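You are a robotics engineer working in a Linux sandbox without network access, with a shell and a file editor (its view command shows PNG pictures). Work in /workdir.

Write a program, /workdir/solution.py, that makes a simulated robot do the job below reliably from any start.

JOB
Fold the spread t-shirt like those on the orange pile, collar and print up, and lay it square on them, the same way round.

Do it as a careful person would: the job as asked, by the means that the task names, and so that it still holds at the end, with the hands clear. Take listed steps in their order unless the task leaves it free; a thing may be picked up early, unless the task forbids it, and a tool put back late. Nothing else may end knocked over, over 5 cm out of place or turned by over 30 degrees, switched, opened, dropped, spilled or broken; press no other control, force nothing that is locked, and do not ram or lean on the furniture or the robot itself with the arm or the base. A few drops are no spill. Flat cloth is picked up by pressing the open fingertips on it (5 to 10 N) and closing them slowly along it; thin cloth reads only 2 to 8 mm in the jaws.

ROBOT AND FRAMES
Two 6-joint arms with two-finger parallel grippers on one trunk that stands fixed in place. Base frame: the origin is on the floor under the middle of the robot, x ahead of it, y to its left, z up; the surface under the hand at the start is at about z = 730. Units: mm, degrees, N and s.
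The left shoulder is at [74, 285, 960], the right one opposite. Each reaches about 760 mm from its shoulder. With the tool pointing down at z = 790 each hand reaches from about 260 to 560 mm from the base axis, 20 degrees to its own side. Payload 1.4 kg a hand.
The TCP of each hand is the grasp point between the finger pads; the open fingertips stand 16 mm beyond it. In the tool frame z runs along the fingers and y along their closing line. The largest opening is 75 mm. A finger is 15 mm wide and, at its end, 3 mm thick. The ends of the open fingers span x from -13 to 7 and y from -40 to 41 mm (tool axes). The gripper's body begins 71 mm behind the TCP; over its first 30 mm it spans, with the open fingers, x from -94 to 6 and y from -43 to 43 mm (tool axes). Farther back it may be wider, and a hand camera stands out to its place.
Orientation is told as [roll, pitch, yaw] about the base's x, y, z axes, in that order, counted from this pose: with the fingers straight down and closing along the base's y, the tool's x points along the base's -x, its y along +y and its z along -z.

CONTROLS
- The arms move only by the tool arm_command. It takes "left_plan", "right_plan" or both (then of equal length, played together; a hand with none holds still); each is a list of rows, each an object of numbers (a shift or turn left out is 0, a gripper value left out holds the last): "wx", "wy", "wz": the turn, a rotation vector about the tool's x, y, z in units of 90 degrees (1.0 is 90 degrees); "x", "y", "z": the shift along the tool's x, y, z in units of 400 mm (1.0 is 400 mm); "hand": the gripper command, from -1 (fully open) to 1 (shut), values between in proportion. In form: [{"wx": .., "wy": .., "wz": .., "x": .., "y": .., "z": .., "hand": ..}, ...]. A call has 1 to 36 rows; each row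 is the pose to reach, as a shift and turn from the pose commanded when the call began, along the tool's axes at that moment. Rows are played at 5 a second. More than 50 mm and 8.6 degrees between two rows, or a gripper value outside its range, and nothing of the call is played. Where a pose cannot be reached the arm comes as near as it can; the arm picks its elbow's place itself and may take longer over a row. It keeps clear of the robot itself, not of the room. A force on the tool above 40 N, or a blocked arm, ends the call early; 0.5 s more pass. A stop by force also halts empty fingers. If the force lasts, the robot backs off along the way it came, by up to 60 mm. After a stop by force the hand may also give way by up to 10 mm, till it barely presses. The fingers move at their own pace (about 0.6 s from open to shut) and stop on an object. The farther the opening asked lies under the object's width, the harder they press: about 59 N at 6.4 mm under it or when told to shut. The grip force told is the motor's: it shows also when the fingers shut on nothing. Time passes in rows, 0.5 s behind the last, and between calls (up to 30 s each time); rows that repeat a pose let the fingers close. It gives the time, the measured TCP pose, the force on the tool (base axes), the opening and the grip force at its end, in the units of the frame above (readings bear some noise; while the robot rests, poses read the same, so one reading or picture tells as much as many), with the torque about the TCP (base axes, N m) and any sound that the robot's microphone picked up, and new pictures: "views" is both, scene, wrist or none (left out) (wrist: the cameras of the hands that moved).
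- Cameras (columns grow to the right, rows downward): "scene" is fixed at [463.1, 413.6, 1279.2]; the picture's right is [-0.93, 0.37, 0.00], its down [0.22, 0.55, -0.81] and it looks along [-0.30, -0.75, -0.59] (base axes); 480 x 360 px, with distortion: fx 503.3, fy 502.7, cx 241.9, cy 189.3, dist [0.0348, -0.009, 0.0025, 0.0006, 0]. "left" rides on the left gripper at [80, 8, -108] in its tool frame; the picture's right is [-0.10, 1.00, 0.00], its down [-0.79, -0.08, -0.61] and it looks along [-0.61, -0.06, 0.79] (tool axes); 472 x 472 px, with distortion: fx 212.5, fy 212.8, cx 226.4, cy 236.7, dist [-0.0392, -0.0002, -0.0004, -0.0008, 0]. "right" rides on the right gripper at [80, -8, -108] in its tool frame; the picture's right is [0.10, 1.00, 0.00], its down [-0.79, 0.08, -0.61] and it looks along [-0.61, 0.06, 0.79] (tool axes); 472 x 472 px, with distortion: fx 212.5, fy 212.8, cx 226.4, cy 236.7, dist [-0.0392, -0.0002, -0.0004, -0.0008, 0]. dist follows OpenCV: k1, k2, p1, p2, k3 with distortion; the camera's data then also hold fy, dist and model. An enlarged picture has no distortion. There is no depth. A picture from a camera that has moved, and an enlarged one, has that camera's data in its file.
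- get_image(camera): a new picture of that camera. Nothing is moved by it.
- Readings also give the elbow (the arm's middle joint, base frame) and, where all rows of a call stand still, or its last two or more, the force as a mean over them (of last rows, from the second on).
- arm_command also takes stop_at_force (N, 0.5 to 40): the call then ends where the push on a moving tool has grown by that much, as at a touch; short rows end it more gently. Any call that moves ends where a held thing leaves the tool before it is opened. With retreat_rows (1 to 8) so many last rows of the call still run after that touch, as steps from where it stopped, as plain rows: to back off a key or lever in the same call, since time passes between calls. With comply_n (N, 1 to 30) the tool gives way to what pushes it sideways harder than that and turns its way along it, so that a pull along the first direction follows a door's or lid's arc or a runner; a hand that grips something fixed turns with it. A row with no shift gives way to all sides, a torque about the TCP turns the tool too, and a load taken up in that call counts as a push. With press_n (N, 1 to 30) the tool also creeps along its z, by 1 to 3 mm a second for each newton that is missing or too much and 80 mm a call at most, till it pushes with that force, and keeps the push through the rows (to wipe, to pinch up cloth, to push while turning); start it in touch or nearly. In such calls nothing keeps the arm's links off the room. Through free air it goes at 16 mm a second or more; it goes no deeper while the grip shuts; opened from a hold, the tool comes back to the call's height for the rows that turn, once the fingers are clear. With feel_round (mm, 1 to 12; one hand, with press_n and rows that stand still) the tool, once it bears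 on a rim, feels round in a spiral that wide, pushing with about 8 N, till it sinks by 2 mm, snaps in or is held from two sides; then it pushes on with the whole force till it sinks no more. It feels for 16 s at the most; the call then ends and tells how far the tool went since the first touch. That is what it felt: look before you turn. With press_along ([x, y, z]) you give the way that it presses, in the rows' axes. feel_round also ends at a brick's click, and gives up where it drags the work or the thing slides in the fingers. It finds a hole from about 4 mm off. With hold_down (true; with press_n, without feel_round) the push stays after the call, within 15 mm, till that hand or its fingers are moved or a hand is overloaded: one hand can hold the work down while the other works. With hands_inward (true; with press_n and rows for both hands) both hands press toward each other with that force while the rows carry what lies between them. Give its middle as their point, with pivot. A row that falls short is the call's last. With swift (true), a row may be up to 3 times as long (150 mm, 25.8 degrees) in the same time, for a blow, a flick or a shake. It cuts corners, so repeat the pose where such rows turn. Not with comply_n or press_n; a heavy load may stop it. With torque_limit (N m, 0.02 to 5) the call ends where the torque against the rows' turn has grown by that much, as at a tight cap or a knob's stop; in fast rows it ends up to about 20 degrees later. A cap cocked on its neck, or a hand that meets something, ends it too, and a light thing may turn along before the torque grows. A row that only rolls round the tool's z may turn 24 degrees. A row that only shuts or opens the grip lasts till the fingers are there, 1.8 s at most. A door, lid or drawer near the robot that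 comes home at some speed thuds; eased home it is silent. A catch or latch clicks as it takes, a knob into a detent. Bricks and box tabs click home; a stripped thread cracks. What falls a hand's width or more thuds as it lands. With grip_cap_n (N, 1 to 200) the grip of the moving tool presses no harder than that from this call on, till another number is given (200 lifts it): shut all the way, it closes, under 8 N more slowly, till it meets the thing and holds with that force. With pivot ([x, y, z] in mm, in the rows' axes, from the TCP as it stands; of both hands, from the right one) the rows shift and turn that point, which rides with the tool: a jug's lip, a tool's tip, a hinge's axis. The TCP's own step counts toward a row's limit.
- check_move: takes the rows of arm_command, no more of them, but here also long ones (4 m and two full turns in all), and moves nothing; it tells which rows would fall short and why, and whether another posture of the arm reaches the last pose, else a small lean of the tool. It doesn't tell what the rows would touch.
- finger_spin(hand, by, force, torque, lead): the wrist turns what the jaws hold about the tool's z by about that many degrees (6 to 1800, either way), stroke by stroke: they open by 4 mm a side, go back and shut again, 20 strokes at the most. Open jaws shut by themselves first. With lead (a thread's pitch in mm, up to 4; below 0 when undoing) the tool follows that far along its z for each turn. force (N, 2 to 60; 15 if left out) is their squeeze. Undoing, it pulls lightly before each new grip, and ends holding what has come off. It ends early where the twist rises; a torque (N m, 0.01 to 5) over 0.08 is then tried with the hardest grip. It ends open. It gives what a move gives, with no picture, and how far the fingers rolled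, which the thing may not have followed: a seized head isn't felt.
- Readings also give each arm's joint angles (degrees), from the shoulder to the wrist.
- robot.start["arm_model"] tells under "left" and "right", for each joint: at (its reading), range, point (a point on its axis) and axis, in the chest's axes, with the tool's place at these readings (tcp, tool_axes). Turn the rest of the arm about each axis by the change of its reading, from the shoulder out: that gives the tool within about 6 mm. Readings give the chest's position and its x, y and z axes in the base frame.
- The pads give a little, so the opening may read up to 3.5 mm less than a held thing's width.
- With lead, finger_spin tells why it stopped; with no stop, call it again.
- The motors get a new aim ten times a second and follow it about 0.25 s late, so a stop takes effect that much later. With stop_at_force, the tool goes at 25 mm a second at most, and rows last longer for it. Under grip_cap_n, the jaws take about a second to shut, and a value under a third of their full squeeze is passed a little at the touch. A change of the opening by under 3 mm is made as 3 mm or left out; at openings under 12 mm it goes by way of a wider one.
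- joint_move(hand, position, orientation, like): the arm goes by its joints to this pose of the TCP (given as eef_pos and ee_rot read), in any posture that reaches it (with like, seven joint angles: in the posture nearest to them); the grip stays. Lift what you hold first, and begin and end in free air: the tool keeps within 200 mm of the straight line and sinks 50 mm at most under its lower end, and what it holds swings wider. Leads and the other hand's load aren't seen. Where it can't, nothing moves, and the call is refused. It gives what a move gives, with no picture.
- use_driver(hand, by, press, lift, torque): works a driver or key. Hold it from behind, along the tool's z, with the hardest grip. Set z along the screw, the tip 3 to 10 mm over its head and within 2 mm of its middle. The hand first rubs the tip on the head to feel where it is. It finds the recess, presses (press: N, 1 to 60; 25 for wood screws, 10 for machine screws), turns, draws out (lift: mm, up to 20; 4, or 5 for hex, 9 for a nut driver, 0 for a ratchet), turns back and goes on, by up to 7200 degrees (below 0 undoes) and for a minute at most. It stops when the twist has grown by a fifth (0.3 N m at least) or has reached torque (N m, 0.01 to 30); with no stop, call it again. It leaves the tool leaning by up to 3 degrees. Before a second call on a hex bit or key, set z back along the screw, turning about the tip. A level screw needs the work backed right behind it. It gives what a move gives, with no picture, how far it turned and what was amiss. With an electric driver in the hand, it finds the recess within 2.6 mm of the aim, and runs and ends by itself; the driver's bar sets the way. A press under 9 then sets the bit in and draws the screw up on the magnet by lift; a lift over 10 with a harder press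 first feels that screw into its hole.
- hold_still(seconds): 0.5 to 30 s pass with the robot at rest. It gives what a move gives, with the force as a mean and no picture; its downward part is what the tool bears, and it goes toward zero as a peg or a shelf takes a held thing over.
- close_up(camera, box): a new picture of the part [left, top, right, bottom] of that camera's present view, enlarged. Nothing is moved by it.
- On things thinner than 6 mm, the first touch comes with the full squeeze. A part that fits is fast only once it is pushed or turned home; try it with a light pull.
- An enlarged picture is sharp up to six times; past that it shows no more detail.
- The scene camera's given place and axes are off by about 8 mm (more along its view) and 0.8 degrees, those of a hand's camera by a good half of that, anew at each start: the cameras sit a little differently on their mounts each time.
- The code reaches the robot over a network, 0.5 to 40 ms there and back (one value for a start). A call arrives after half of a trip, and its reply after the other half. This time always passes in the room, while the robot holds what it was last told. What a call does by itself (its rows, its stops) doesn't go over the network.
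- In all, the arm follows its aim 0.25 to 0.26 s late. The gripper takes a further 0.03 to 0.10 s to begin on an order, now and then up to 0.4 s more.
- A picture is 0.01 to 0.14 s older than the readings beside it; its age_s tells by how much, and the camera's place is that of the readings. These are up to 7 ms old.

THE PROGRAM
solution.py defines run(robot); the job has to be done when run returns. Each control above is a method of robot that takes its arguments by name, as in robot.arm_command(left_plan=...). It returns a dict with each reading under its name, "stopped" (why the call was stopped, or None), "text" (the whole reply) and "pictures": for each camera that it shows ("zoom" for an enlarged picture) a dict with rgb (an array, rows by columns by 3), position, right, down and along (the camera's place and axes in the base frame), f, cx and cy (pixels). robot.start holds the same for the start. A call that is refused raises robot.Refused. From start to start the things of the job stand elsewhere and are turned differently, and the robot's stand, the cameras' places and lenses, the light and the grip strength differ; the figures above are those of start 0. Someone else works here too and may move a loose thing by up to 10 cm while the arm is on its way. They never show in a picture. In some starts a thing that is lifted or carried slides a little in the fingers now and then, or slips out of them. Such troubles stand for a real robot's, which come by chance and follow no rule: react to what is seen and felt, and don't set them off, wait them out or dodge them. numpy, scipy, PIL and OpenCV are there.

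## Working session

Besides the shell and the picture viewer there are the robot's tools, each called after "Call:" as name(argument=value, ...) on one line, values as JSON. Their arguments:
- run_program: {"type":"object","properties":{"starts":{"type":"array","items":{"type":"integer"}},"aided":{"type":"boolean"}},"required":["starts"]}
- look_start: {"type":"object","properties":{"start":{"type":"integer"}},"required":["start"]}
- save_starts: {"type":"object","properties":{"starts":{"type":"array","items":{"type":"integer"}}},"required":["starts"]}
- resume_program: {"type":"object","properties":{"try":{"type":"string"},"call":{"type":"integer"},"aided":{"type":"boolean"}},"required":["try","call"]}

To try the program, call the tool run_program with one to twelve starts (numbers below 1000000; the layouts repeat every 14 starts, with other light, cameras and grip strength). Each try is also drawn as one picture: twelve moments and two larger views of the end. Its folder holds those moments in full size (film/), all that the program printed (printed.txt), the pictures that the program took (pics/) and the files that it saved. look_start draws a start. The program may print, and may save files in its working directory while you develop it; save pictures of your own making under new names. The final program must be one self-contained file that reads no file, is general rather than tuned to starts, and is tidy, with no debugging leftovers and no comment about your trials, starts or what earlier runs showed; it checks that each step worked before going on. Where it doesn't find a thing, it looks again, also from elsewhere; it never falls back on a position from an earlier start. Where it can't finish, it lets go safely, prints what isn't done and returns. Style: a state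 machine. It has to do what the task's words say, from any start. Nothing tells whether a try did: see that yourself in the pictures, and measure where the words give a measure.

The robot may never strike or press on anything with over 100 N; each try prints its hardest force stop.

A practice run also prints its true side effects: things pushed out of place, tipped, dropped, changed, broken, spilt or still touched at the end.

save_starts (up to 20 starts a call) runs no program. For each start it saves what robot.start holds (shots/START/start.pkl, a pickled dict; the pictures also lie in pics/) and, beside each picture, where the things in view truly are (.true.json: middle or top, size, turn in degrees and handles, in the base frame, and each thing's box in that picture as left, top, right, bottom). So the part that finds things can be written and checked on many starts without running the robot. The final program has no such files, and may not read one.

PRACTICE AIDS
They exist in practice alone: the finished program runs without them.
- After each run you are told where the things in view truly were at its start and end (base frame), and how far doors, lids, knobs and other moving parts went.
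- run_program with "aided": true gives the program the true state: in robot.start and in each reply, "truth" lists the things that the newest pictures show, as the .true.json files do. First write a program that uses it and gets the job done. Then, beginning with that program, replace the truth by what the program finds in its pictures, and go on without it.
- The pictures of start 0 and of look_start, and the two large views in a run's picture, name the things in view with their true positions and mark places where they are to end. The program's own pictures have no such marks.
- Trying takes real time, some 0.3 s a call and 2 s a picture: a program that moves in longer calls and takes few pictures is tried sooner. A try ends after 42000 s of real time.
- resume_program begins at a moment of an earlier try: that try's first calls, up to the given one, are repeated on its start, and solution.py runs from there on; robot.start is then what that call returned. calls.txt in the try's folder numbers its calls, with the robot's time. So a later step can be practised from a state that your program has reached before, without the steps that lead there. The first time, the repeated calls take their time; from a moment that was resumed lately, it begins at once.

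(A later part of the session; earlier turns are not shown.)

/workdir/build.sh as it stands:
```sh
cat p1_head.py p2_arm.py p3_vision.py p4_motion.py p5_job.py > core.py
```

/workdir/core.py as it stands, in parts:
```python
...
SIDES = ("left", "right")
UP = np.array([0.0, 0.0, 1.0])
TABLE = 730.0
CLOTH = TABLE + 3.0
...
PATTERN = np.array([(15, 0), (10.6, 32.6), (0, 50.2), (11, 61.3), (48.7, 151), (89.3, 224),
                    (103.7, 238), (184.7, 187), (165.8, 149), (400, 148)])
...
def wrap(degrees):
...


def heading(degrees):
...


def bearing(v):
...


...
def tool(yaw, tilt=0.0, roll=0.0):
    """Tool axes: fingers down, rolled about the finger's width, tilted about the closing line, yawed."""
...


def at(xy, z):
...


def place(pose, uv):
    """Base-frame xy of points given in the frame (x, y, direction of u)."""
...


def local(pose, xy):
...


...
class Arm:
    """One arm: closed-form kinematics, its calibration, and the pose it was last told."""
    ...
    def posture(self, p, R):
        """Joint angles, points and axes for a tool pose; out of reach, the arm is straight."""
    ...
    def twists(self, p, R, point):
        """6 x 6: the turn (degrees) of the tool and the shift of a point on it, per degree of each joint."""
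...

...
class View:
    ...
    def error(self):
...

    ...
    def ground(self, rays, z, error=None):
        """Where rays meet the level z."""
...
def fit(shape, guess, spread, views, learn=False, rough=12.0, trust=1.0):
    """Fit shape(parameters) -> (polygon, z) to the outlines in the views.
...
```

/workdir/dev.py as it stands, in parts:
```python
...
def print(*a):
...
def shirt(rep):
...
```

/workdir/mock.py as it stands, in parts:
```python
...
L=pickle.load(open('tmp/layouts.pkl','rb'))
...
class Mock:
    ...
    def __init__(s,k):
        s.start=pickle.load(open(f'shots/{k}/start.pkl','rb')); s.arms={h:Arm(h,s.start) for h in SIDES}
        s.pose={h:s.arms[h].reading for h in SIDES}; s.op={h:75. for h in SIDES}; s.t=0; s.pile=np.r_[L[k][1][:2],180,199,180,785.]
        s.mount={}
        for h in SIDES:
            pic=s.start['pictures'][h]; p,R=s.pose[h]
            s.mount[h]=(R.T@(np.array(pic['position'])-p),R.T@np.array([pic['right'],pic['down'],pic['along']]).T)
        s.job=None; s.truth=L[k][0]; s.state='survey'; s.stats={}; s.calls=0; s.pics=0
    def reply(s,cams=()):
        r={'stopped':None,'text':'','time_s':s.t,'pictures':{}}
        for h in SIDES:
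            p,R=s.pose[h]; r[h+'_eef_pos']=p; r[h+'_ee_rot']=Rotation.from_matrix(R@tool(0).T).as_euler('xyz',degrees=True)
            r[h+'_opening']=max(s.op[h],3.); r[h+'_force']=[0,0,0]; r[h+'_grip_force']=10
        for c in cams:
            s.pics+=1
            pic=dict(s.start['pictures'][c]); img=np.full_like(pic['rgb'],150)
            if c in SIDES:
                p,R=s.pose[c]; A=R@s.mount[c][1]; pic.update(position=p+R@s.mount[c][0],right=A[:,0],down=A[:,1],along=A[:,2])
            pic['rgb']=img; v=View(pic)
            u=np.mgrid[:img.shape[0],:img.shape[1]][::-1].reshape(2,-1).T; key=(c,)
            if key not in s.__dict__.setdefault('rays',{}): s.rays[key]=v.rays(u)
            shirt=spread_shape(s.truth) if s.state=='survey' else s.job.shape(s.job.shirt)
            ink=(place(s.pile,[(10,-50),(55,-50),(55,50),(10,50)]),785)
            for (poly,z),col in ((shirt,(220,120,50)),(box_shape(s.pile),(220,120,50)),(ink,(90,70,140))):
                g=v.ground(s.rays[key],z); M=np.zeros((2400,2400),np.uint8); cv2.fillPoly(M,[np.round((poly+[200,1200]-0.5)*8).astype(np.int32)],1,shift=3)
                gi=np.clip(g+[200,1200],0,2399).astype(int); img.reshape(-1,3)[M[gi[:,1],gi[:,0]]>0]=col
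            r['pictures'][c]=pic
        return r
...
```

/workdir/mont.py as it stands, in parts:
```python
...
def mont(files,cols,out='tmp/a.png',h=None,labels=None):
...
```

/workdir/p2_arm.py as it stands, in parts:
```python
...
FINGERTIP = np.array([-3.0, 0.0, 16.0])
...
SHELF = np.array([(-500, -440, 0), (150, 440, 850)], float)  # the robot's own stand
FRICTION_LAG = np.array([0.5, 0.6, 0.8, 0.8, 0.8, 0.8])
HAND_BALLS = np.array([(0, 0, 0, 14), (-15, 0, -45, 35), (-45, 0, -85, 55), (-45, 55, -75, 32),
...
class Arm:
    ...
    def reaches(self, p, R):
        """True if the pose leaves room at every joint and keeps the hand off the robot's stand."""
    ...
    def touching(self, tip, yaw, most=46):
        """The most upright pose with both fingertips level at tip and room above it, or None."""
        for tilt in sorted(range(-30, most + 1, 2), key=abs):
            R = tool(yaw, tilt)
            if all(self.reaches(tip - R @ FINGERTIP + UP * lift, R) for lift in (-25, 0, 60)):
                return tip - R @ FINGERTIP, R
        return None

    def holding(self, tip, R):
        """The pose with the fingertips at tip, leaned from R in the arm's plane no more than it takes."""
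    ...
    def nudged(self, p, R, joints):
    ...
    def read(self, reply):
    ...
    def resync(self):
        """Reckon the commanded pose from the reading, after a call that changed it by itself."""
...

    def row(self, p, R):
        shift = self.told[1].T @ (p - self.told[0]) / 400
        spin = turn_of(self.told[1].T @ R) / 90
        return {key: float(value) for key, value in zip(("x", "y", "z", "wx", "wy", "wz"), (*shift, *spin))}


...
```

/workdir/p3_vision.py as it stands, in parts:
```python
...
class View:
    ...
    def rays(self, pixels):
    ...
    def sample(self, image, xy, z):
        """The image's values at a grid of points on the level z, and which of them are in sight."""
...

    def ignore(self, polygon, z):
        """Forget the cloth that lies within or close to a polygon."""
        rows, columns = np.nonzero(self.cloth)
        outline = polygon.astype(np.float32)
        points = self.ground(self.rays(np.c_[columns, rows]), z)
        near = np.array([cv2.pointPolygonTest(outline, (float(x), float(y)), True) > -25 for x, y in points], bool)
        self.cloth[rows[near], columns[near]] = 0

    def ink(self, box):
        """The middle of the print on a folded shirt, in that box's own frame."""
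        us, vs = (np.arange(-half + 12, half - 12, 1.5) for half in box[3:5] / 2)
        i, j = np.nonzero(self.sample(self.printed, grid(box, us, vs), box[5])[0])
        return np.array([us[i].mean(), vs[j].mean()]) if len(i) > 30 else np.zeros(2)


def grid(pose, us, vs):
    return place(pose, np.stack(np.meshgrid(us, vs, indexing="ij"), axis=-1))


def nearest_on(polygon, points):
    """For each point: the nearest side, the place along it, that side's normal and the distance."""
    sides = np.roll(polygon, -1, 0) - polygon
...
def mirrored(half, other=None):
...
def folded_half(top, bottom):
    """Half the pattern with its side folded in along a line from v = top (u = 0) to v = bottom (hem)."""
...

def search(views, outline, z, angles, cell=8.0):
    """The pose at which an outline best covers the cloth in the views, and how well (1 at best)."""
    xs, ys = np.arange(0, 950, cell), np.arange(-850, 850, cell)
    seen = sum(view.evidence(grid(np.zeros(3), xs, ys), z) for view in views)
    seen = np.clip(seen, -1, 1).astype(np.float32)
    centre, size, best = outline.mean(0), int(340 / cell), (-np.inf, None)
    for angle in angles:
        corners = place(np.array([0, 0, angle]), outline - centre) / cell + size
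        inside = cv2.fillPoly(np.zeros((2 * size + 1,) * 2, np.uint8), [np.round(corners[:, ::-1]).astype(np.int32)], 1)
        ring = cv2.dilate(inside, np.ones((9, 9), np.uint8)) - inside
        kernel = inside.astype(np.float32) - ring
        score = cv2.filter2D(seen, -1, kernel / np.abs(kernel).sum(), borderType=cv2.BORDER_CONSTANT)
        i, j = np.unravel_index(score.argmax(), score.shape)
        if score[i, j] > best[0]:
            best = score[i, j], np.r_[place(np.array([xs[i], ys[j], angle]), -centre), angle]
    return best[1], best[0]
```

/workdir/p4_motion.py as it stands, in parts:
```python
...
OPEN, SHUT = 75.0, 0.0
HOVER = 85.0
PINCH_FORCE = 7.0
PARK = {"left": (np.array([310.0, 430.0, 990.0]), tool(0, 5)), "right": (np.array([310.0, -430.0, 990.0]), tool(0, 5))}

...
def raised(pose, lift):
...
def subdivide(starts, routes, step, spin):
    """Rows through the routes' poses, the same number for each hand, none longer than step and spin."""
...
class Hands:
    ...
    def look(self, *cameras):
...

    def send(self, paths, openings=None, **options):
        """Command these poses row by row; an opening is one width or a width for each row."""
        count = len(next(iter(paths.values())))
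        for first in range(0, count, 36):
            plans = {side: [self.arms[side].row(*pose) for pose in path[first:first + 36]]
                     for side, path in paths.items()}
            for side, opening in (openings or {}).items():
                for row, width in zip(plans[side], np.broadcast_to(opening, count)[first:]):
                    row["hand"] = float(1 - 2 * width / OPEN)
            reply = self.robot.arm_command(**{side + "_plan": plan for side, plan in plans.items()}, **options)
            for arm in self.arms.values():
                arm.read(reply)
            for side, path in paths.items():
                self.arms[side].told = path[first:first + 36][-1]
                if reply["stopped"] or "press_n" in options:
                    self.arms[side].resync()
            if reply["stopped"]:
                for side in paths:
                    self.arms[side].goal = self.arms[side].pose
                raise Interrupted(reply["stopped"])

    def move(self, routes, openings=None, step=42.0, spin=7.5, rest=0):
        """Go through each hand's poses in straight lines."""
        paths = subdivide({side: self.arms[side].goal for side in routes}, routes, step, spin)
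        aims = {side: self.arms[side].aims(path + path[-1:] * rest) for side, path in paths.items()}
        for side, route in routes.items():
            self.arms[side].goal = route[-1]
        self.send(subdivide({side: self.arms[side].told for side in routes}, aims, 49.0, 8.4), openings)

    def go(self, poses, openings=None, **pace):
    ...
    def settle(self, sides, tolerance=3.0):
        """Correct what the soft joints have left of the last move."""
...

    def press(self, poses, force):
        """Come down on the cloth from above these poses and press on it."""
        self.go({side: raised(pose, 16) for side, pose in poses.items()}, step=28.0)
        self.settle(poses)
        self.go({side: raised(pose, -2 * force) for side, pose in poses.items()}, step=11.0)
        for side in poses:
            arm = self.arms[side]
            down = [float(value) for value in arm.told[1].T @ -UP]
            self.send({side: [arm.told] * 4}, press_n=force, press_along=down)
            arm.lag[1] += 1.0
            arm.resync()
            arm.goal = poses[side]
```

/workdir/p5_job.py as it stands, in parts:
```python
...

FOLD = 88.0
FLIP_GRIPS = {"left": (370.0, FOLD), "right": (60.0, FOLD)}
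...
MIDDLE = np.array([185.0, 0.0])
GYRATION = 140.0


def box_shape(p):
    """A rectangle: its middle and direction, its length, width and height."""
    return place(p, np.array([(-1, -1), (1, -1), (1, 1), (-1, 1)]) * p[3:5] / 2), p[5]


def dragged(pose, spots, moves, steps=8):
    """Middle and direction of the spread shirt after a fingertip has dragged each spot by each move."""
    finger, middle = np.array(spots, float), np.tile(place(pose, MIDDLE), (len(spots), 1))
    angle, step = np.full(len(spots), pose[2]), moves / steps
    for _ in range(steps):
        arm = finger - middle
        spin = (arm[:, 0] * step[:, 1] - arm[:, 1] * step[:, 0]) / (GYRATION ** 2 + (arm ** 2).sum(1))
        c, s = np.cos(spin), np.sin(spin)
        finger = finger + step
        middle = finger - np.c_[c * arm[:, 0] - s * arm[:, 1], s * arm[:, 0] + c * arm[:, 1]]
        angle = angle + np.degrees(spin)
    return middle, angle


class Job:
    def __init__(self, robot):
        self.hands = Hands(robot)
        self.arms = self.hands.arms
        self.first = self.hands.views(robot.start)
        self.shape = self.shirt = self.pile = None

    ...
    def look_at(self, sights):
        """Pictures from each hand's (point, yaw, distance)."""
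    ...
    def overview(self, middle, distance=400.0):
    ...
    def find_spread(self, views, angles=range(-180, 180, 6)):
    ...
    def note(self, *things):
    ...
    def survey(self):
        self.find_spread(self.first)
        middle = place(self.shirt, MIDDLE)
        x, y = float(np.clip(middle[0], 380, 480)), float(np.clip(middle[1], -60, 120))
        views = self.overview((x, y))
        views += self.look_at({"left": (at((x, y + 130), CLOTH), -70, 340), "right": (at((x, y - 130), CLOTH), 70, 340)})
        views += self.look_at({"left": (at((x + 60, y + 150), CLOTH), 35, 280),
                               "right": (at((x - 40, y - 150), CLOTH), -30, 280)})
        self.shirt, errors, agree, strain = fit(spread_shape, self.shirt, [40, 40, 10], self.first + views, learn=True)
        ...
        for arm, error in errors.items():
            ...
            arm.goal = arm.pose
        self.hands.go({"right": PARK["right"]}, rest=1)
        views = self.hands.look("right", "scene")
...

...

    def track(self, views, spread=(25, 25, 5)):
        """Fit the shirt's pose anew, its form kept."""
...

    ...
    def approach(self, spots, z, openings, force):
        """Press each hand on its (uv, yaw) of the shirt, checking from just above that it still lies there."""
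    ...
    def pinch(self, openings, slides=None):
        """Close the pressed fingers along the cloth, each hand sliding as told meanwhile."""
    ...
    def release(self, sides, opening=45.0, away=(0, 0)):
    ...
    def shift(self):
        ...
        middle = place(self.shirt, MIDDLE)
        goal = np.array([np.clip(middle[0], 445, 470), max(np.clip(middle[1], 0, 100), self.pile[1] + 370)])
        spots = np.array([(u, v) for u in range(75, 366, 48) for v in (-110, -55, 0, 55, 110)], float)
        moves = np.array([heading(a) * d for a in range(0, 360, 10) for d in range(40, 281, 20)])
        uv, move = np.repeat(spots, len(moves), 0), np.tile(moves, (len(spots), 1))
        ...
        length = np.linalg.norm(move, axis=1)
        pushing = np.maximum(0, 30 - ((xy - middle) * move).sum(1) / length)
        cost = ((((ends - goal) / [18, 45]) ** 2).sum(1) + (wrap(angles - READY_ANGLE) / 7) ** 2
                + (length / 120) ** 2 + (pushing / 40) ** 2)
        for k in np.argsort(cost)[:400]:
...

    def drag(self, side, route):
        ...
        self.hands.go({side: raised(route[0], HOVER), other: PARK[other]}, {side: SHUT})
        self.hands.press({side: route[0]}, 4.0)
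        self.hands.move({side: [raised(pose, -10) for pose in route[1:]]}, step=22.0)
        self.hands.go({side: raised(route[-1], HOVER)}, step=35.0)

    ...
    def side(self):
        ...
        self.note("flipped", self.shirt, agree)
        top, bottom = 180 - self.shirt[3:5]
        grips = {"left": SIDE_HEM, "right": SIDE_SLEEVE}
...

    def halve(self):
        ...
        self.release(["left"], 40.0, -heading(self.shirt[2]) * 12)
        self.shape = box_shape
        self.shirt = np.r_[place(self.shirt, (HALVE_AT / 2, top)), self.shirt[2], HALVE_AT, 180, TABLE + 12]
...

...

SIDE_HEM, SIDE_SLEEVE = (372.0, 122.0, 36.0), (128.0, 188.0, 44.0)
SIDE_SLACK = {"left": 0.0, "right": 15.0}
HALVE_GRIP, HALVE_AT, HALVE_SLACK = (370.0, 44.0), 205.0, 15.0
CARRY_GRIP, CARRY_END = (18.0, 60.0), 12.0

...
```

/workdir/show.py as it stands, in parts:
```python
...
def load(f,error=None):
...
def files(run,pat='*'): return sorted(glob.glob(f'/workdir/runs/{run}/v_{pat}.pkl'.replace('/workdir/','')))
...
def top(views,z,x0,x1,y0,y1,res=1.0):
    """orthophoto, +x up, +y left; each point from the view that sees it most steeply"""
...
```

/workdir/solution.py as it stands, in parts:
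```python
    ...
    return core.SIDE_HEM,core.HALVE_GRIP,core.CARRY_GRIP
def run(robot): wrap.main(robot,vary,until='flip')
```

View /workdir/tmp/a.png

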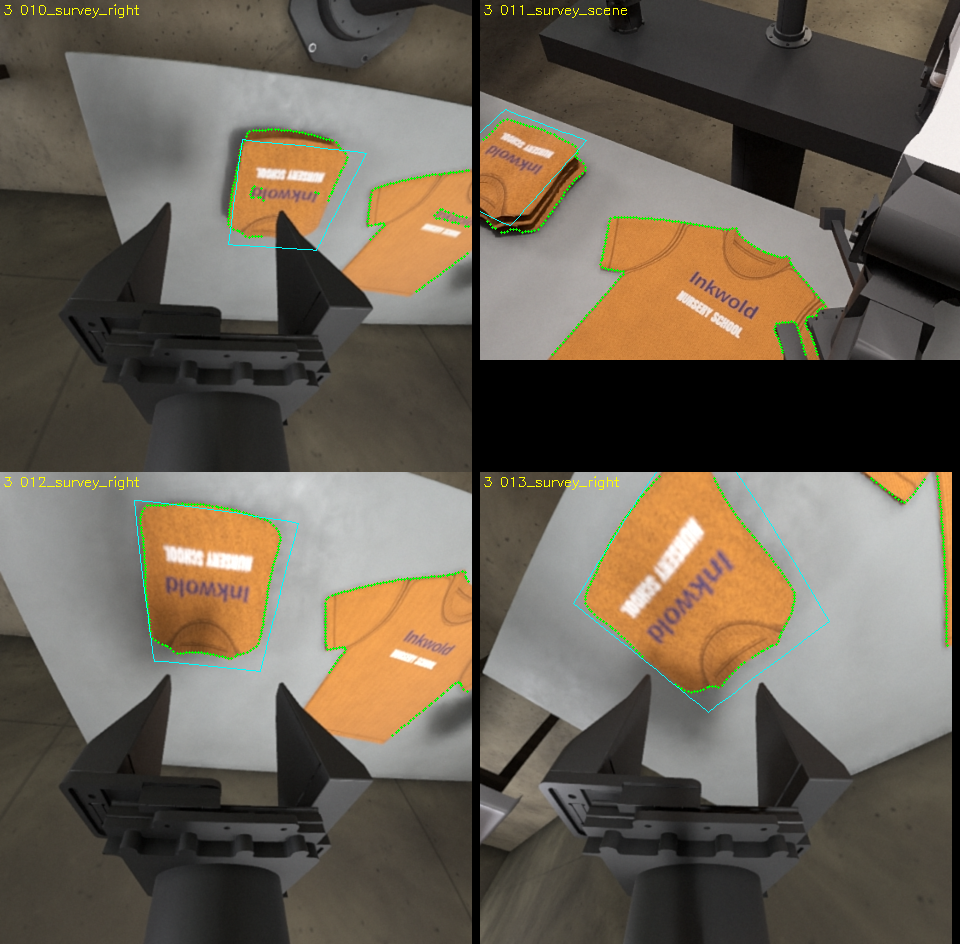

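```bash
cd /workdir && python - <<'E'
from show import *
vs=[load(f) for f in files('008_start3','01[023]*')]
for v in vs:
    g=v.ground(v.edge,785); v.edge=v.edge[np.linalg.norm(g-[412,-321],axis=1)<150]
for zs in (0.1,10):
    print(fit(box_shape,np.array([412,-321,180,190,165,785.]),[40,40,20,25,25,zs],vs[1:],rough=20.))
ims=[]
for v in vs[1:]:
    im=top([v],785,282,542,-451,-191,0.6)
    for x in (312.5,511.5): cv2.line(im,(0,int((542-x)/.6)),(999,int((542-x)/.6)),(255,255,0))
    for y in (-411,-231): cv2.line(im,(int((-191-y)/.6),0),(int((-191-y)/.6),999),(255,255,0))
    ims.append(im)
import json
for s in (1,4,8):
    d=pickle.load(open(f'shots/{s}/start.pkl','rb'))
    for c in ('scene','right'):
        j=json.load(open(glob.glob(f'shots/{s}/pics/*{c}.true.json')[0])); j=j if isinstance(j,list) else j['things']
        print(s,c,[(t['centre'],t['size'],t['box']) for t in j if 'size' in t][:1])
mont(ims,2,labels=['a','b'])
E
```

```text
(array([ 399.2, -327. ,  180.1,  177.4,  161. ,  785. ]), {}, array([0.9, 0.9]), 1.634223968399329)
(array([ 397.5, -326. ,  180.1,  171.7,  155.9,  793.9]), {}, array([0.9, 0.9]), 2.821311517891803)
1 scene [([412.0, -371.0, 781.0], [180.0, 199.0, 20.0], [-15, 166, 28, 234])]
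1 right [([412.0, -371.0, 781.0], [180.0, 199.0, 20.0], [-44, 134, 108, 252])]
4 scene [([312.0, -471.0, 781.0], [180.0, 199.0, 20.0], [-17, 315, 35, 383])]
4 right [([312.0, -471.0, 781.0], [180.0, 199.0, 20.0], [-44, 7, 122, 196])]
8 scene [([362.0, -421.0, 781.0], [180.0, 199.0, 20.0], [-15, 124, 58, 206])]
8 right [([362.0, -421.0, 781.0], [180.0, 199.0, 20.0], [-44, 31, 118, 214])]
```

View /workdir/tmp/a.png

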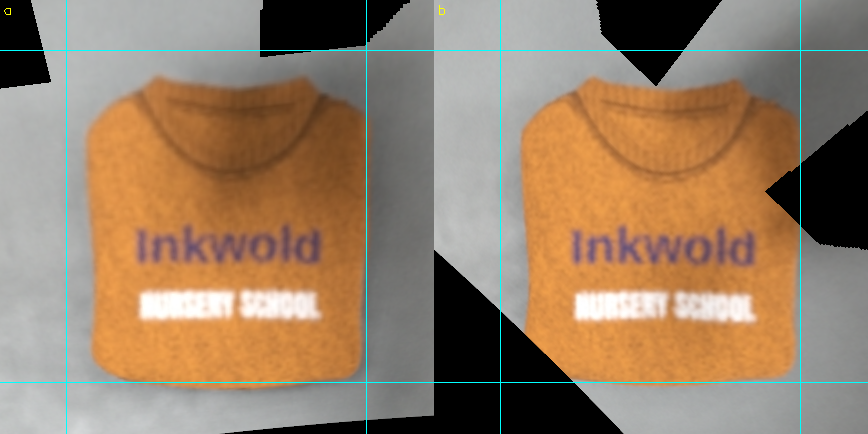

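```bash
cd /workdir && python - <<'E'
s=open('p3_vision.py').read()
s=s.replace('''def search(views''','''def folded_shape(p):
    """A shirt folded in two: its pose, then its length, its width and the height of its outline."""
    half = np.vstack([folded_half(p[4] / 2, p[4] / 2)[:-1], (p[3], p[4] / 2)])
    return place(p, mirrored(half)), p[5]


def search(views''')
a=s.index('    def ignore(self'); b=s.index('def grid(')
s=s[:a]+'''    def ignore(self, polygon, z):
        """Forget the cloth that lies within or close to a polygon."""
        rows, columns = np.nonzero(self.cloth)
        near = depth_in(polygon, self.ground(self.rays(np.c_[columns, rows]), z)) > -20
        self.cloth[rows[near], columns[near]] = 0
        self.edge = self.edge[depth_in(polygon, self.ground(self.edge, z)) <= -20]

    def ink(self, centre, z, radius=80.0):
        """The middle of the print that lies near a point, or None."""
        xy = grid(np.r_[centre, 0], *[np.arange(-radius, radius, 1.5)] * 2)
        found = (self.sample(self.printed, xy, z)[0] > 0) & (np.linalg.norm(xy - centre, axis=2) < radius)
        return xy[found].mean(0) if found.sum() > 60 else None


def depth_in(polygon, points):
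    """How far inside a polygon each point lies; negative outside."""
    outline = polygon.astype(np.float32)
    return np.array([cv2.pointPolygonTest(outline, (float(x), float(y)), True) for x, y in points])


'''+s[b:]
open('p3_vision.py','w').write(s)

s=open('p2_arm.py').read()
s=s.replace('''            R = tool(yaw, tilt)
            if all(self.reaches(tip - R @ FINGERTIP + UP * lift, R) for lift in (-25, 0, 60)):
                return tip - R @ FINGERTIP, R
''','''            R = tool(yaw, tilt)
            p = tip - R @ FINGERTIP + UP * 10 * abs(R[2, 0])
            if all(self.reaches(p + UP * lift, R) for lift in (-25, 0, 60)):
                return p, R
''')
open('p2_arm.py','w').write(s)

s=open('p4_motion.py').read()
s=s.replace('''    def move(self, routes, openings=None, step=42.0, spin=7.5, rest=0):''','''    def move(self, routes, openings=None, step=42.0, spin=7.5, rest=0, **options):''')
s=s.replace("aims, 49.0, 8.4), openings)","aims, 49.0, 8.4), openings, **options)")
s=s.replace("raised(pose, -2 * force) for","raised(pose, 4 - 1.5 * force) for")
s=s.replace('''            arm = self.arms[side]
            down = [float(value) for value in arm.told[1].T @ -UP]
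            self.send({side: [arm.told] * 4}, press_n=force, press_along=down)
            arm.lag[1] += 1.0
            arm.resync()
            arm.goal = poses[side]
''','''            arm = self.arms[side]
            self.send({side: [arm.told] * 4}, **arm.pressing(force))
            arm.goal = poses[side]
''')
open('p4_motion.py','w').write(s)
s=open('p2_arm.py').read()
s=s.replace('''    def row(self''','''    def pressing(self, force):
        """The options of a call in which the hand bears straight down with this force."""
        return {"press_n": force, "press_along": [float(value) for value in self.told[1].T @ -UP]}

    def row(self''')
open('p2_arm.py','w').write(s)
s=open('p4_motion.py').read()
s=s.replace('''                if reply["stopped"] or "press_n" in options:
''','''                if reply["stopped"]:
''')
open('p4_motion.py','w').write(s)

s=open('p5_job.py').read()
a=s.index('def box_shape'); b=s.index('def dragged')
s=s[:a]+s[b:]
a=s.index('        self.hands.go({"right": PARK["right"]}, rest=1)'); b=s.index('    def track(self')
s=s[:a]+'''        self.find_pile()
        return "shift"

    def find_pile(self):
        self.hands.go({"right": PARK["right"]}, {"right": OPEN}, rest=1)
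        views = self.hands.look("right", "scene")
        for view in views:
            view.ignore(*self.shape(self.shirt))
        square = np.array([(-1, -1), (1, -1), (1, 1), (-1, 1)]) * 90.0
        pose, score = search(views, square, TABLE + 50, range(0, 90, 10))
        self.pile_middle = pose[:2]
        self.note("pile", pose, score)

    def measure_pile(self):
        views = []
        for yaw, distance in ((0, 340), (-50, 270)):
            views += self.look_at({"right": (at(self.pile_middle, PILE_TOP), yaw, distance)})
        for view in views:
            view.ignore(*self.shape(self.shirt))
        form = np.array([187, 166, PILE_TOP - 4])
        pose, score = search(views[:1], folded_shape(np.r_[0, 0, 0, form])[0], form[2], range(0, 360, 10), 6.0)
        middle = place(pose, (form[0] / 2, 0))
        ink = views[0].ink(middle, PILE_TOP)
        angle = pose[2] + 90 * np.round(wrap(bearing(ink - middle) - pose[2]) / 90)
        guess = np.r_[middle - heading(angle) * form[0] / 2, wrap(angle), form]
        self.pile, _, agree, _ = fit(folded_shape, guess, [20, 20, 10, 10, 10, 2], views)
        self.pile_middle = place(self.pile, (self.pile[3] / 2, 0))
        self.note("pile", self.pile, score, agree, ink - middle)

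'''+s[b:]
s=s.replace("self.pile[1] + 370","self.pile_middle[1] + 360").replace("self.shape = self.shirt = self.pile = None","self.shape = self.shirt = self.pile = self.pile_middle = None")
s=s.replace("FOLD = 88.0","PILE_TOP = TABLE + 60\nWIDTH, DEPTH = 174.0, 198.0\nFOLD = WIDTH / 2")
s=s.replace('''        spots = np.array([(u, v) for u in range(75, 366, 48) for v in (-110, -55, 0, 55, 110)], float)
''','''        spots = np.array([(u, v * sign) for u, v in DRAG_SPOTS for sign in (1, -1)], float)
''')
s=s.replace('''        pushing = np.maximum(0, 30 - ((xy - middle) * move).sum(1) / length)
''','''        pushing = ((mirrored(PATTERN)[:, None] - uv) * local(np.r_[0, 0, self.shirt[2]], move)).sum(2).max(0) / length
''').replace("(pushing / 40) ** 2","(pushing / 90) ** 2")
s=s.replace("GYRATION = 140.0","GYRATION = 140.0\nDRAG_SPOTS = [(50, 35), (60, 100), (100, 160), (125, 195), (170, 115), (235, 115), (300, 115), (365, 115), (365, 40)]")
s=s.replace('''        self.hands.press({side: route[0]}, 4.0)
        self.hands.move({side: [raised(pose, -10) for pose in route[1:]]}, step=22.0)
''','''        self.hands.press({side: route[0]}, 4.0)
        self.hands.move({side: [raised(pose, -8) for pose in route[1:]]}, step=22.0)
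''')
s=s.replace("top, bottom = 180 - self.shirt[3:5]","top, bottom = WIDTH - self.shirt[3:5]")
a=s.index('        self.shape = box_shape'); b=s.index('SIDE_HEM, SIDE_SLEEVE =')
s=s[:a]+'''        self.shape = folded_shape
        self.shirt = np.r_[place(self.shirt, (0, top)), self.shirt[2], DEPTH, WIDTH, TABLE + 12]
        return "carry"

    def carry(self):
        self.measure_pile()
        views = self.overview(place(self.shirt, (DEPTH / 2, 0)) - (20, 0), 340.0)
        self.shirt, _, agree, _ = fit(folded_shape, self.shirt, [25, 25, 6, 20, 20, 2], views, rough=20.0)
        self.note("bundle", self.shirt, agree)
        self.hands.go({"left": PARK["left"]})
        inset, width = CARRY_GRIP
        arm = self.arms["right"]
        self.approach({"right": ((self.shirt[3] - inset, 0), -90)}, CLOTH + 3, {"right": width}, PINCH_FORCE)
        self.pinch({"right": width})
        length, yaw, start = self.shirt[3], self.shirt[2] - 90, arm.tip
        back = -heading(self.shirt[2])
        end_yaw, high = yaw + wrap(self.pile[2] - self.shirt[2] - 180), PILE_TOP + length + 30
        touch = place(self.pile, (-25, 0))
        route = [(at(start[:2] + back * 30, 800), yaw), (at(start[:2] + back * 110, 910), yaw),
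                 (at(start[:2] + back * 150, high), yaw - 20)]
        route += [(at(route[-1][0][:2] + (touch - route[-1][0][:2]) * share, high), yaw - 20 + (end_yaw - yaw + 20) * share)
                  for share in (0.33, 0.66, 1)]
        self.hands.move({"right": [arm.holding(tip, tool(a)) for tip, a in route]}, step=30.0, rest=2)
        self.hands.look("scene", "right")
        end = self.pile[3] - CARRY_END
        lay = [(5, length - 5), (end / 2, length * 0.62), (end - 35, 55), (end, 20)]
        self.hands.move({"right": [arm.holding(at(place(self.pile, (u, 0)), PILE_TOP + z), tool(end_yaw)) for u, z in lay]},
                        step=22.0)
        self.hands.settle(["right"])
        self.release(["right"], 45.0, heading(self.pile[2]) * 10)
        return "inspect"

    def inspect(self):
        for yaw, distance in ((0, 340), (-50, 270)):
            self.look_at({"right": (at(self.pile_middle, PILE_TOP), yaw, distance)})
        self.hands.look("scene")
        return None


'''+s[b:]
s=s.replace("(18.0, 60.0), 12.0","(18.0, 60.0), 5.0")
open('p5_job.py','w').write(s)
s=open('mock.py').read()
s=s.replace("np.r_[L[k][1][:2],180,199,180,785.]","np.r_[L[k][1][0]+90,L[k][1][1],180,187,166,785.]").replace("box_shape","folded_shape").replace("[(10,-50),(55,-50),(55,50),(10,50)]","[(100,-50),(145,-50),(145,50),(100,50)]")
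open('mock.py','w').write(s)
E
sh build.sh; python mock.py v 3 11 | cut -c1-170; python mock.py q | cut -c1-170; sed -i "s/,until='flip')/)/" solution.py
```

```text
    spread [334. 118.  -8.] 0.67269206 [1. 1. 1.]
    calibrated [334. 115.  -8.] [1. 1. 1. 1. 1. 1. 1. 1. 1. 1.] 27.239238677401232 [-0.  0. -0. -0. -1.  0.  0. -0. -0.  2.  0. -0.] [ 0.  0.  0.  0.  0.  0.  0. -0.  0. 
    pile [ 400. -330.    0.] 0.76378775
    spread [335. 117.  -8.] 0.8922829 [1. 1. 1.]
    drag left [125. 195.] [-188.  -68.] [446.  81.] 28.907516791540704 14.758837716504054
    spread [284.  -7.  29.] 0.9080166 [1. 1. 1.]
    hover left [286.  -6.  28.] [1.] [ 2. -0.]
    hover right [282.  -7.  29.] [1.] [-3. -0.]
    flipped [ 491. -139.   90.   87.   89.] [1. 1. 1.]
    hover left [ 491. -139.   89.] [1.] [2. 1.]
    hover right [ 490. -140.   90.] [1.] [-1. -0.]
    strip [ 491. -139.   90.   87.   91.   87.   85.] [1. 1. 1.]
    hover left [ 491. -139.   89.] [1.] [ 2. -0.]
    pile [ 500. -320. -180.  187.  166.  786.] 0.8752599 [1. 1.] [-28.   1.]
    bundle [ 492. -139.   89.  199.  175.  742.] [1. 1. 1.]
    hover right [ 489. -138.   89.] [1.] [-2.  2.]
3 t=120 calls 66 pics 60 survey:72 shift:161 flip:70 side:35 halve:63 carry:136 inspect:515
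    spread [412. 313. -85.] 0.4121271 [1. 1. 1.]
    calibrated [411. 330. -85.] [1. 1. 1. 1. 1. 1. 0. 1. 0. 1.] 45.28237916198745 [ 1.  1.  1. -1.  0.  0.  0. -0.  0. -3. -0.  2.] [-2.  3.  2. -4. -4. -1. -0. -1.  0. -
    pile [ 352. -362.   20.] 0.68708766
    spread [416. 342. -85.] 0.81435007 [1. 1. 1.]
    drag left [ 170. -115.] [  49. -276.] [439. -23.] -31.585644179393793 131.30387588117975
    spread [289.  83. -32.] 0.83204883 [1. 1. 1.]
    drag left [300. 115.] [-96. 263.] [442. 139.] 20.572743027036005 31.1130024312943
    spread [274.  84.  21.] 0.83381736 [1. 1. 1.]
    drag left [  60. -100.] [ 50. -87.] [456.  80.] 36.79194292648182 4.1897898450447055
    spread [316. -20.  37.] 0.8444089 [1. 1. 1.]
    hover left [320. -15.  38.] [1.] [-0.  9.]
    hover right [310. -15.  35.] [1.] [-3.  5.]
    flipped [ 496. -129.   90.   65.   89.] [1. 1. 1.]
    hover left [ 497. -118.   91.] [1.] [-3. 10.]
    hover right [ 496. -122.   90.] [1.] [1. 9.]
    strip [ 499. -118.   90.   56.   88.  108.   85.] [1. 1. 1.]
    hover left [ 503. -111.   91.] [1.] [0. 7.]
    pile [ 452. -357.  179.  174.  153.  784.] 0.72409153 [1. 1.] [-19.  -3.]
    bundle [ 475. -108.   91.  196.  170.  740.] [1. 1. 1.]
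    hover right [ 452. -112.   91.] [1.] [-25.  -4.]
11 t=144 calls 80 pics 66 survey:69 shift:146 flip:75 side:18 halve:36 carry:117 inspect:520
0 t=119 calls 66 pics 60 survey:43 shift:155 flip:69 side:31 halve:61 carry:131 inspect:530
1 t=119 calls 66 pics 60 survey:60 shift:165 flip:75 side:33 halve:61 carry:132 inspect:522
2 t=120 calls 66 pics 60 survey:45 shift:158 flip:76 side:36 halve:66 carry:137 inspect:484
3 t=120 calls 66 pics 60 survey:72 shift:161 flip:70 side:35 halve:63 carry:136 inspect:515
4 t=117 calls 66 pics 60 survey:43 shift:155 flip:59 side:32 halve:63 carry:134 inspect:528
5 t=119 calls 66 pics 60 survey:72 shift:160 flip:73 side:33 halve:63 carry:135 inspect:522
6 t=121 calls 66 pics 60 survey:81 shift:164 flip:51 side:34 halve:64 carry:137 inspect:518
7 t=119 calls 66 pics 60 survey:51 shift:155 flip:74 side:35 halve:61 carry:139 inspect:511
8 t=128 calls 73 pics 63 survey:53 shift:125 flip:69 side:31 halve:59 carry:131 inspect:525
9 t=118 calls 66 pics 60 survey:43 shift:155 flip:82 side:34 halve:62 carry:134 inspect:528
10 t=118 calls 66 pics 60 survey:58 shift:156 flip:84 side:34 halve:61 carry:134 inspect:529
11 t=144 calls 80 pics 66 survey:69 shift:146 flip:75 side:18 halve:36 carry:117 inspect:520
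12 t=119 calls 66 pics 60 survey:40 shift:149 flip:66 side:32 halve:59 carry:132 inspect:520
13 t=118 calls 66 pics 60 survey:37 shift:150 flip:73 side:34 halve:61 carry:134 inspect:528
```

```bash
cd /workdir && cat > t4.py <<'E'
import pickle,glob,sys
from core import *
np.set_printoptions(precision=2,suppress=True,linewidth=200)
st=pickle.load(open('shots/0/start.pkl','rb')); A={h:Arm(h,st) for h in SIDES}
for f in sorted(glob.glob(f'runs/{sys.argv[1]}/trace.pkl')):
    T=pickle.load(open(f,'rb')); X=[];Y=[];D=[]
    for t in T:
        if t['press']: break
        a=A[t['side']]; q=a.posture(*t['reading'])[0]; lag=wrap(a.posture(*t['told'])[0]-q); W=a.twists(*t['reading'],t['reading'][0])
        tau=W[:3].T@t['M']+np.degrees(W[3:].T@t['F'])/1000; X.append(lag); Y.append(tau); D.append(wrap(a.posture(*t['told'])[0]-a.posture(*t['before'])[0]))
        if len(sys.argv)>2: print(t['side'][0],lag,tau,D[-1].round())
    X=np.array(X);Y=np.array(Y)
    k=(X*Y).sum(0)/(X*X).sum(0); print(f,len(X),'k',k,'res deg',(Y/k-X).std(0),'lag rms',np.sqrt((X**2).mean(0)))
E
python t4.py 008_start3 v
```

```text
l [ 0.51  0.52 -0.48  0.88  0.84  1.14] [-0.25  0.66  1.67  1.34  0.12 -0.09] [  7.  17. -28.   2.   1.  17.]
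r [-0.45  1.25 -1.6   1.54 -0.93 -1.24] [ 0.06  1.21  2.21  1.67  0.12 -0.08] [ -9.   9. -29.   7.  -2. -19.]
l [-0.36  1.2  -0.88 -0.46 -0.6   1.06] [ 0.37  0.06  0.55  0.61 -0.05 -0.1 ] [-10.  11.  -3.  -3.  -1.  51.]
r [ 0.33  1.48 -0.76 -1.09  0.63 -1.12] [-0.15  0.77  1.59  1.42 -0.07  0.17] [ 10.  10.  -4.  -6.   3. -51.]
l [ 0.23  1.66 -0.16 -0.33  0.09 -1.09] [-0.05 -0.36  0.19  0.52 -0.02  0.07] [ 17.  17. -16.  -4.   2. -90.]
r [-0.36 -2.05  0.79 -0.98 -0.7   1.14] [-0.16 -0.14 -1.01 -1.12  0.1   0.16] [-13.   6.   1.   2.  -3.  90.]
r [ 0.31 -1.01 -1.02  0.7  -1.06 -0.81] [-0.12  0.7   0.65 -0.06  0.07  0.03] [-49. -45.  42.  -3.  -2. -80.]
r [-0.16  1.83 -3.02  1.89  1.01  0.86] [ 0.03  0.47  1.29  0.91  0.01 -0.06] [ 25.  16. -20.   4.   4.  26.]
r [-0.53  1.65  0.16 -0.96 -0.18  0.96] [ 0.06 -0.59 -0.19  0.23 -0.06 -0.07] [-10.  10.   8. -12.  -0.  41.]
l [-0.38 -1.04  0.35  0.98 -0.22  0.74] [ 0.   -0.38 -1.47 -1.48  0.03 -0.01] [ -7. -23.  13.   9.  -0.  40.]
r [ 0.02  1.19 -0.97  1.16 -0.57 -0.9 ] [ 0.08  0.8   1.85  1.68  0.05 -0.04] [ 36.   5. -31.  11.  -2. -26.]
l [-0.61  2.1  -2.09 -2.09 -1.07 -0.97] [-0.06  1.94  2.53  2.09  0.04  0.1 ] [ -4.  36. -18. -39.  -5. -10.]
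r [ 0.24 -0.6   0.33  1.36  0.43 -1.61] [-0.04 -0.06 -0.96 -0.86 -0.04 -0.02] [-51. -30.  45.  -3.  -1. -40.]
l [-0.32  1.98 -0.98 -0.94 -0.57 -0.57] [ 0.37 -0.36 -0.25 -0.08 -0.05  0.1 ] [  0.   4.   9. -12.   0.   0.]
l [-0.18  1.62 -1.62 -0.47 -0.31 -0.36] [ 0.11 -0.12  0.8   0.97 -0.01  0.08] [ 0. -0. -1. -0.  0.  0.]
l [-0.13  2.31 -0.38 -1.03 -0.21 -0.23] [-0.17 -0.61  1.12  1.55  0.06  0.05] [ 0.  3.  1. -3.  0.  0.]
runs/008_start3/trace.pkl 16 k [-0.23  0.13 -0.86 -0.13 -0.03 -0.03] res deg [0.66 5.33 0.95 8.05 1.9  2.68] lag rms [0.35 1.55 1.23 1.15 0.67 0.98]
```

```bash
cd /workdir && python - <<'E'
s=open('p2_arm.py').read()
a=s.index('    def pressing(self'); b=s.index('    def row(self'); s=s[:a]+s[b:]
s=s.replace("FRICTION_LAG = np.array([0.5, 0.6, 0.8, 0.8, 0.8, 0.8])","FRICTION_LAG = np.array([0.4, 1.2, 0.9, 1.0, 0.8, 1.0])")
open('p2_arm.py','w').write(s)
s=open('p4_motion.py').read()
a=s.index('    def press(self')
s=s[:a]+'''    def press(self, poses, force):
        """Come down on the cloth from above these poses and bear on it with about this force."""
        self.go({side: raised(pose, 24) for side, pose in poses.items()}, step=28.0)
        self.go({side: raised(pose, 12) for side, pose in poses.items()})
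        idle = {side: np.clip(self.arms[side].force[2], -1, 3) for side in poses}
        self.go({side: raised(pose, 2 - force) for side, pose in poses.items()}, step=10.0)
        for _ in range(5):
            short = {side: force + idle[side] - self.arms[side].force[2] for side in poses}
            if max(map(abs, short.values())) < 1.5:
                break
            self.send({side: [raised(self.arms[side].told, -np.clip(short[side] / STIFFNESS, -8, 10))] for side in poses})
        for side, pose in poses.items():
            self.arms[side].goal = pose
'''
s=s.replace("PINCH_FORCE = 7.0","PINCH_FORCE = 7.0\nSTIFFNESS = 0.6  # N per mm that a hand is told to go past what it touches")
s=s.replace("rest=0, **options):","rest=0):").replace("aims, 49.0, 8.4), openings, **options)","aims, 49.0, 8.4), openings)")
s=s.replace("def send(self, paths, openings=None, **options):","def send(self, paths, openings=None):").replace("for side, plan in plans.items()}, **options)","for side, plan in plans.items()})")
open('p4_motion.py','w').write(s)
s=open('p5_job.py').read()
s=s.replace('''        self.find_spread(self.first)
        middle = place(self.shirt, MIDDLE)
        x, y = float(np.clip(middle[0], 380, 480)), float(np.clip(middle[1], -60, 120))
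        views = self.overview((x, y))
''','''        views = self.overview((440, 30))
        self.find_spread(self.first + views)
        middle = place(self.shirt, MIDDLE)
        x, y = float(np.clip(middle[0], 380, 480)), float(np.clip(middle[1], -60, 120))
''')
s=s.replace('''        self.hands.move({side: [raised(pose, -8) for pose in route[1:]]}, step=22.0)
''','''        arm = self.arms[side]
        depth = arm.told[0][2] - arm.nudged(*route[0], -arm.error[:6])[0][2]
        told = [arm.nudged(*raised(pose, depth), -arm.error[:6]) for pose in route[1:]]
        self.hands.send(subdivide({side: arm.told}, {side: told}, 22.0, 7.5))
        arm.goal = route[-1]
''')
open('p5_job.py','w').write(s)
s=open('mock.py').read()
s=s.replace("r[h+'_force']=[0,0,0]","r[h+'_force']=[0,0,max(0,(738-(p+R@FINGERTIP)[2])*.6)]")
open('mock.py','w').write(s)
E
sh build.sh; python mock.py q | cut -c1-170
```

```text
0 t=114 calls 67 pics 60 survey:43 shift:155 flip:69 side:31 halve:62 carry:131 inspect:530
1 t=115 calls 68 pics 60 survey:60 shift:165 flip:75 side:33 halve:61 carry:132 inspect:522
2 t=114 calls 66 pics 60 survey:45 shift:158 flip:76 side:36 halve:66 carry:137 inspect:483
3 t=114 calls 66 pics 60 survey:72 shift:161 flip:70 side:34 halve:63 carry:136 inspect:515
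4 t=114 calls 69 pics 60 survey:44 shift:155 flip:60 side:33 halve:63 carry:134 inspect:528
5 t=113 calls 66 pics 60 survey:73 shift:160 flip:72 side:34 halve:63 carry:135 inspect:522
6 t=114 calls 66 pics 60 survey:81 shift:164 flip:51 side:35 halve:64 carry:137 inspect:518
7 t=115 calls 68 pics 60 survey:51 shift:155 flip:72 side:35 halve:61 carry:139 inspect:510
8 t=122 calls 73 pics 63 survey:52 shift:125 flip:69 side:32 halve:60 carry:131 inspect:525
9 t=114 calls 68 pics 60 survey:43 shift:155 flip:81 side:35 halve:62 carry:134 inspect:528
10 t=113 calls 66 pics 60 survey:58 shift:156 flip:83 side:34 halve:61 carry:133 inspect:529
11 t=126 calls 73 pics 63 survey:66 shift:159 flip:97 side:33 halve:61 carry:132 inspect:522
12 t=114 calls 68 pics 60 survey:40 shift:149 flip:62 side:32 halve:59 carry:132 inspect:520
13 t=113 calls 67 pics 60 survey:37 shift:150 flip:75 side:34 halve:62 carry:134 inspect:528
```

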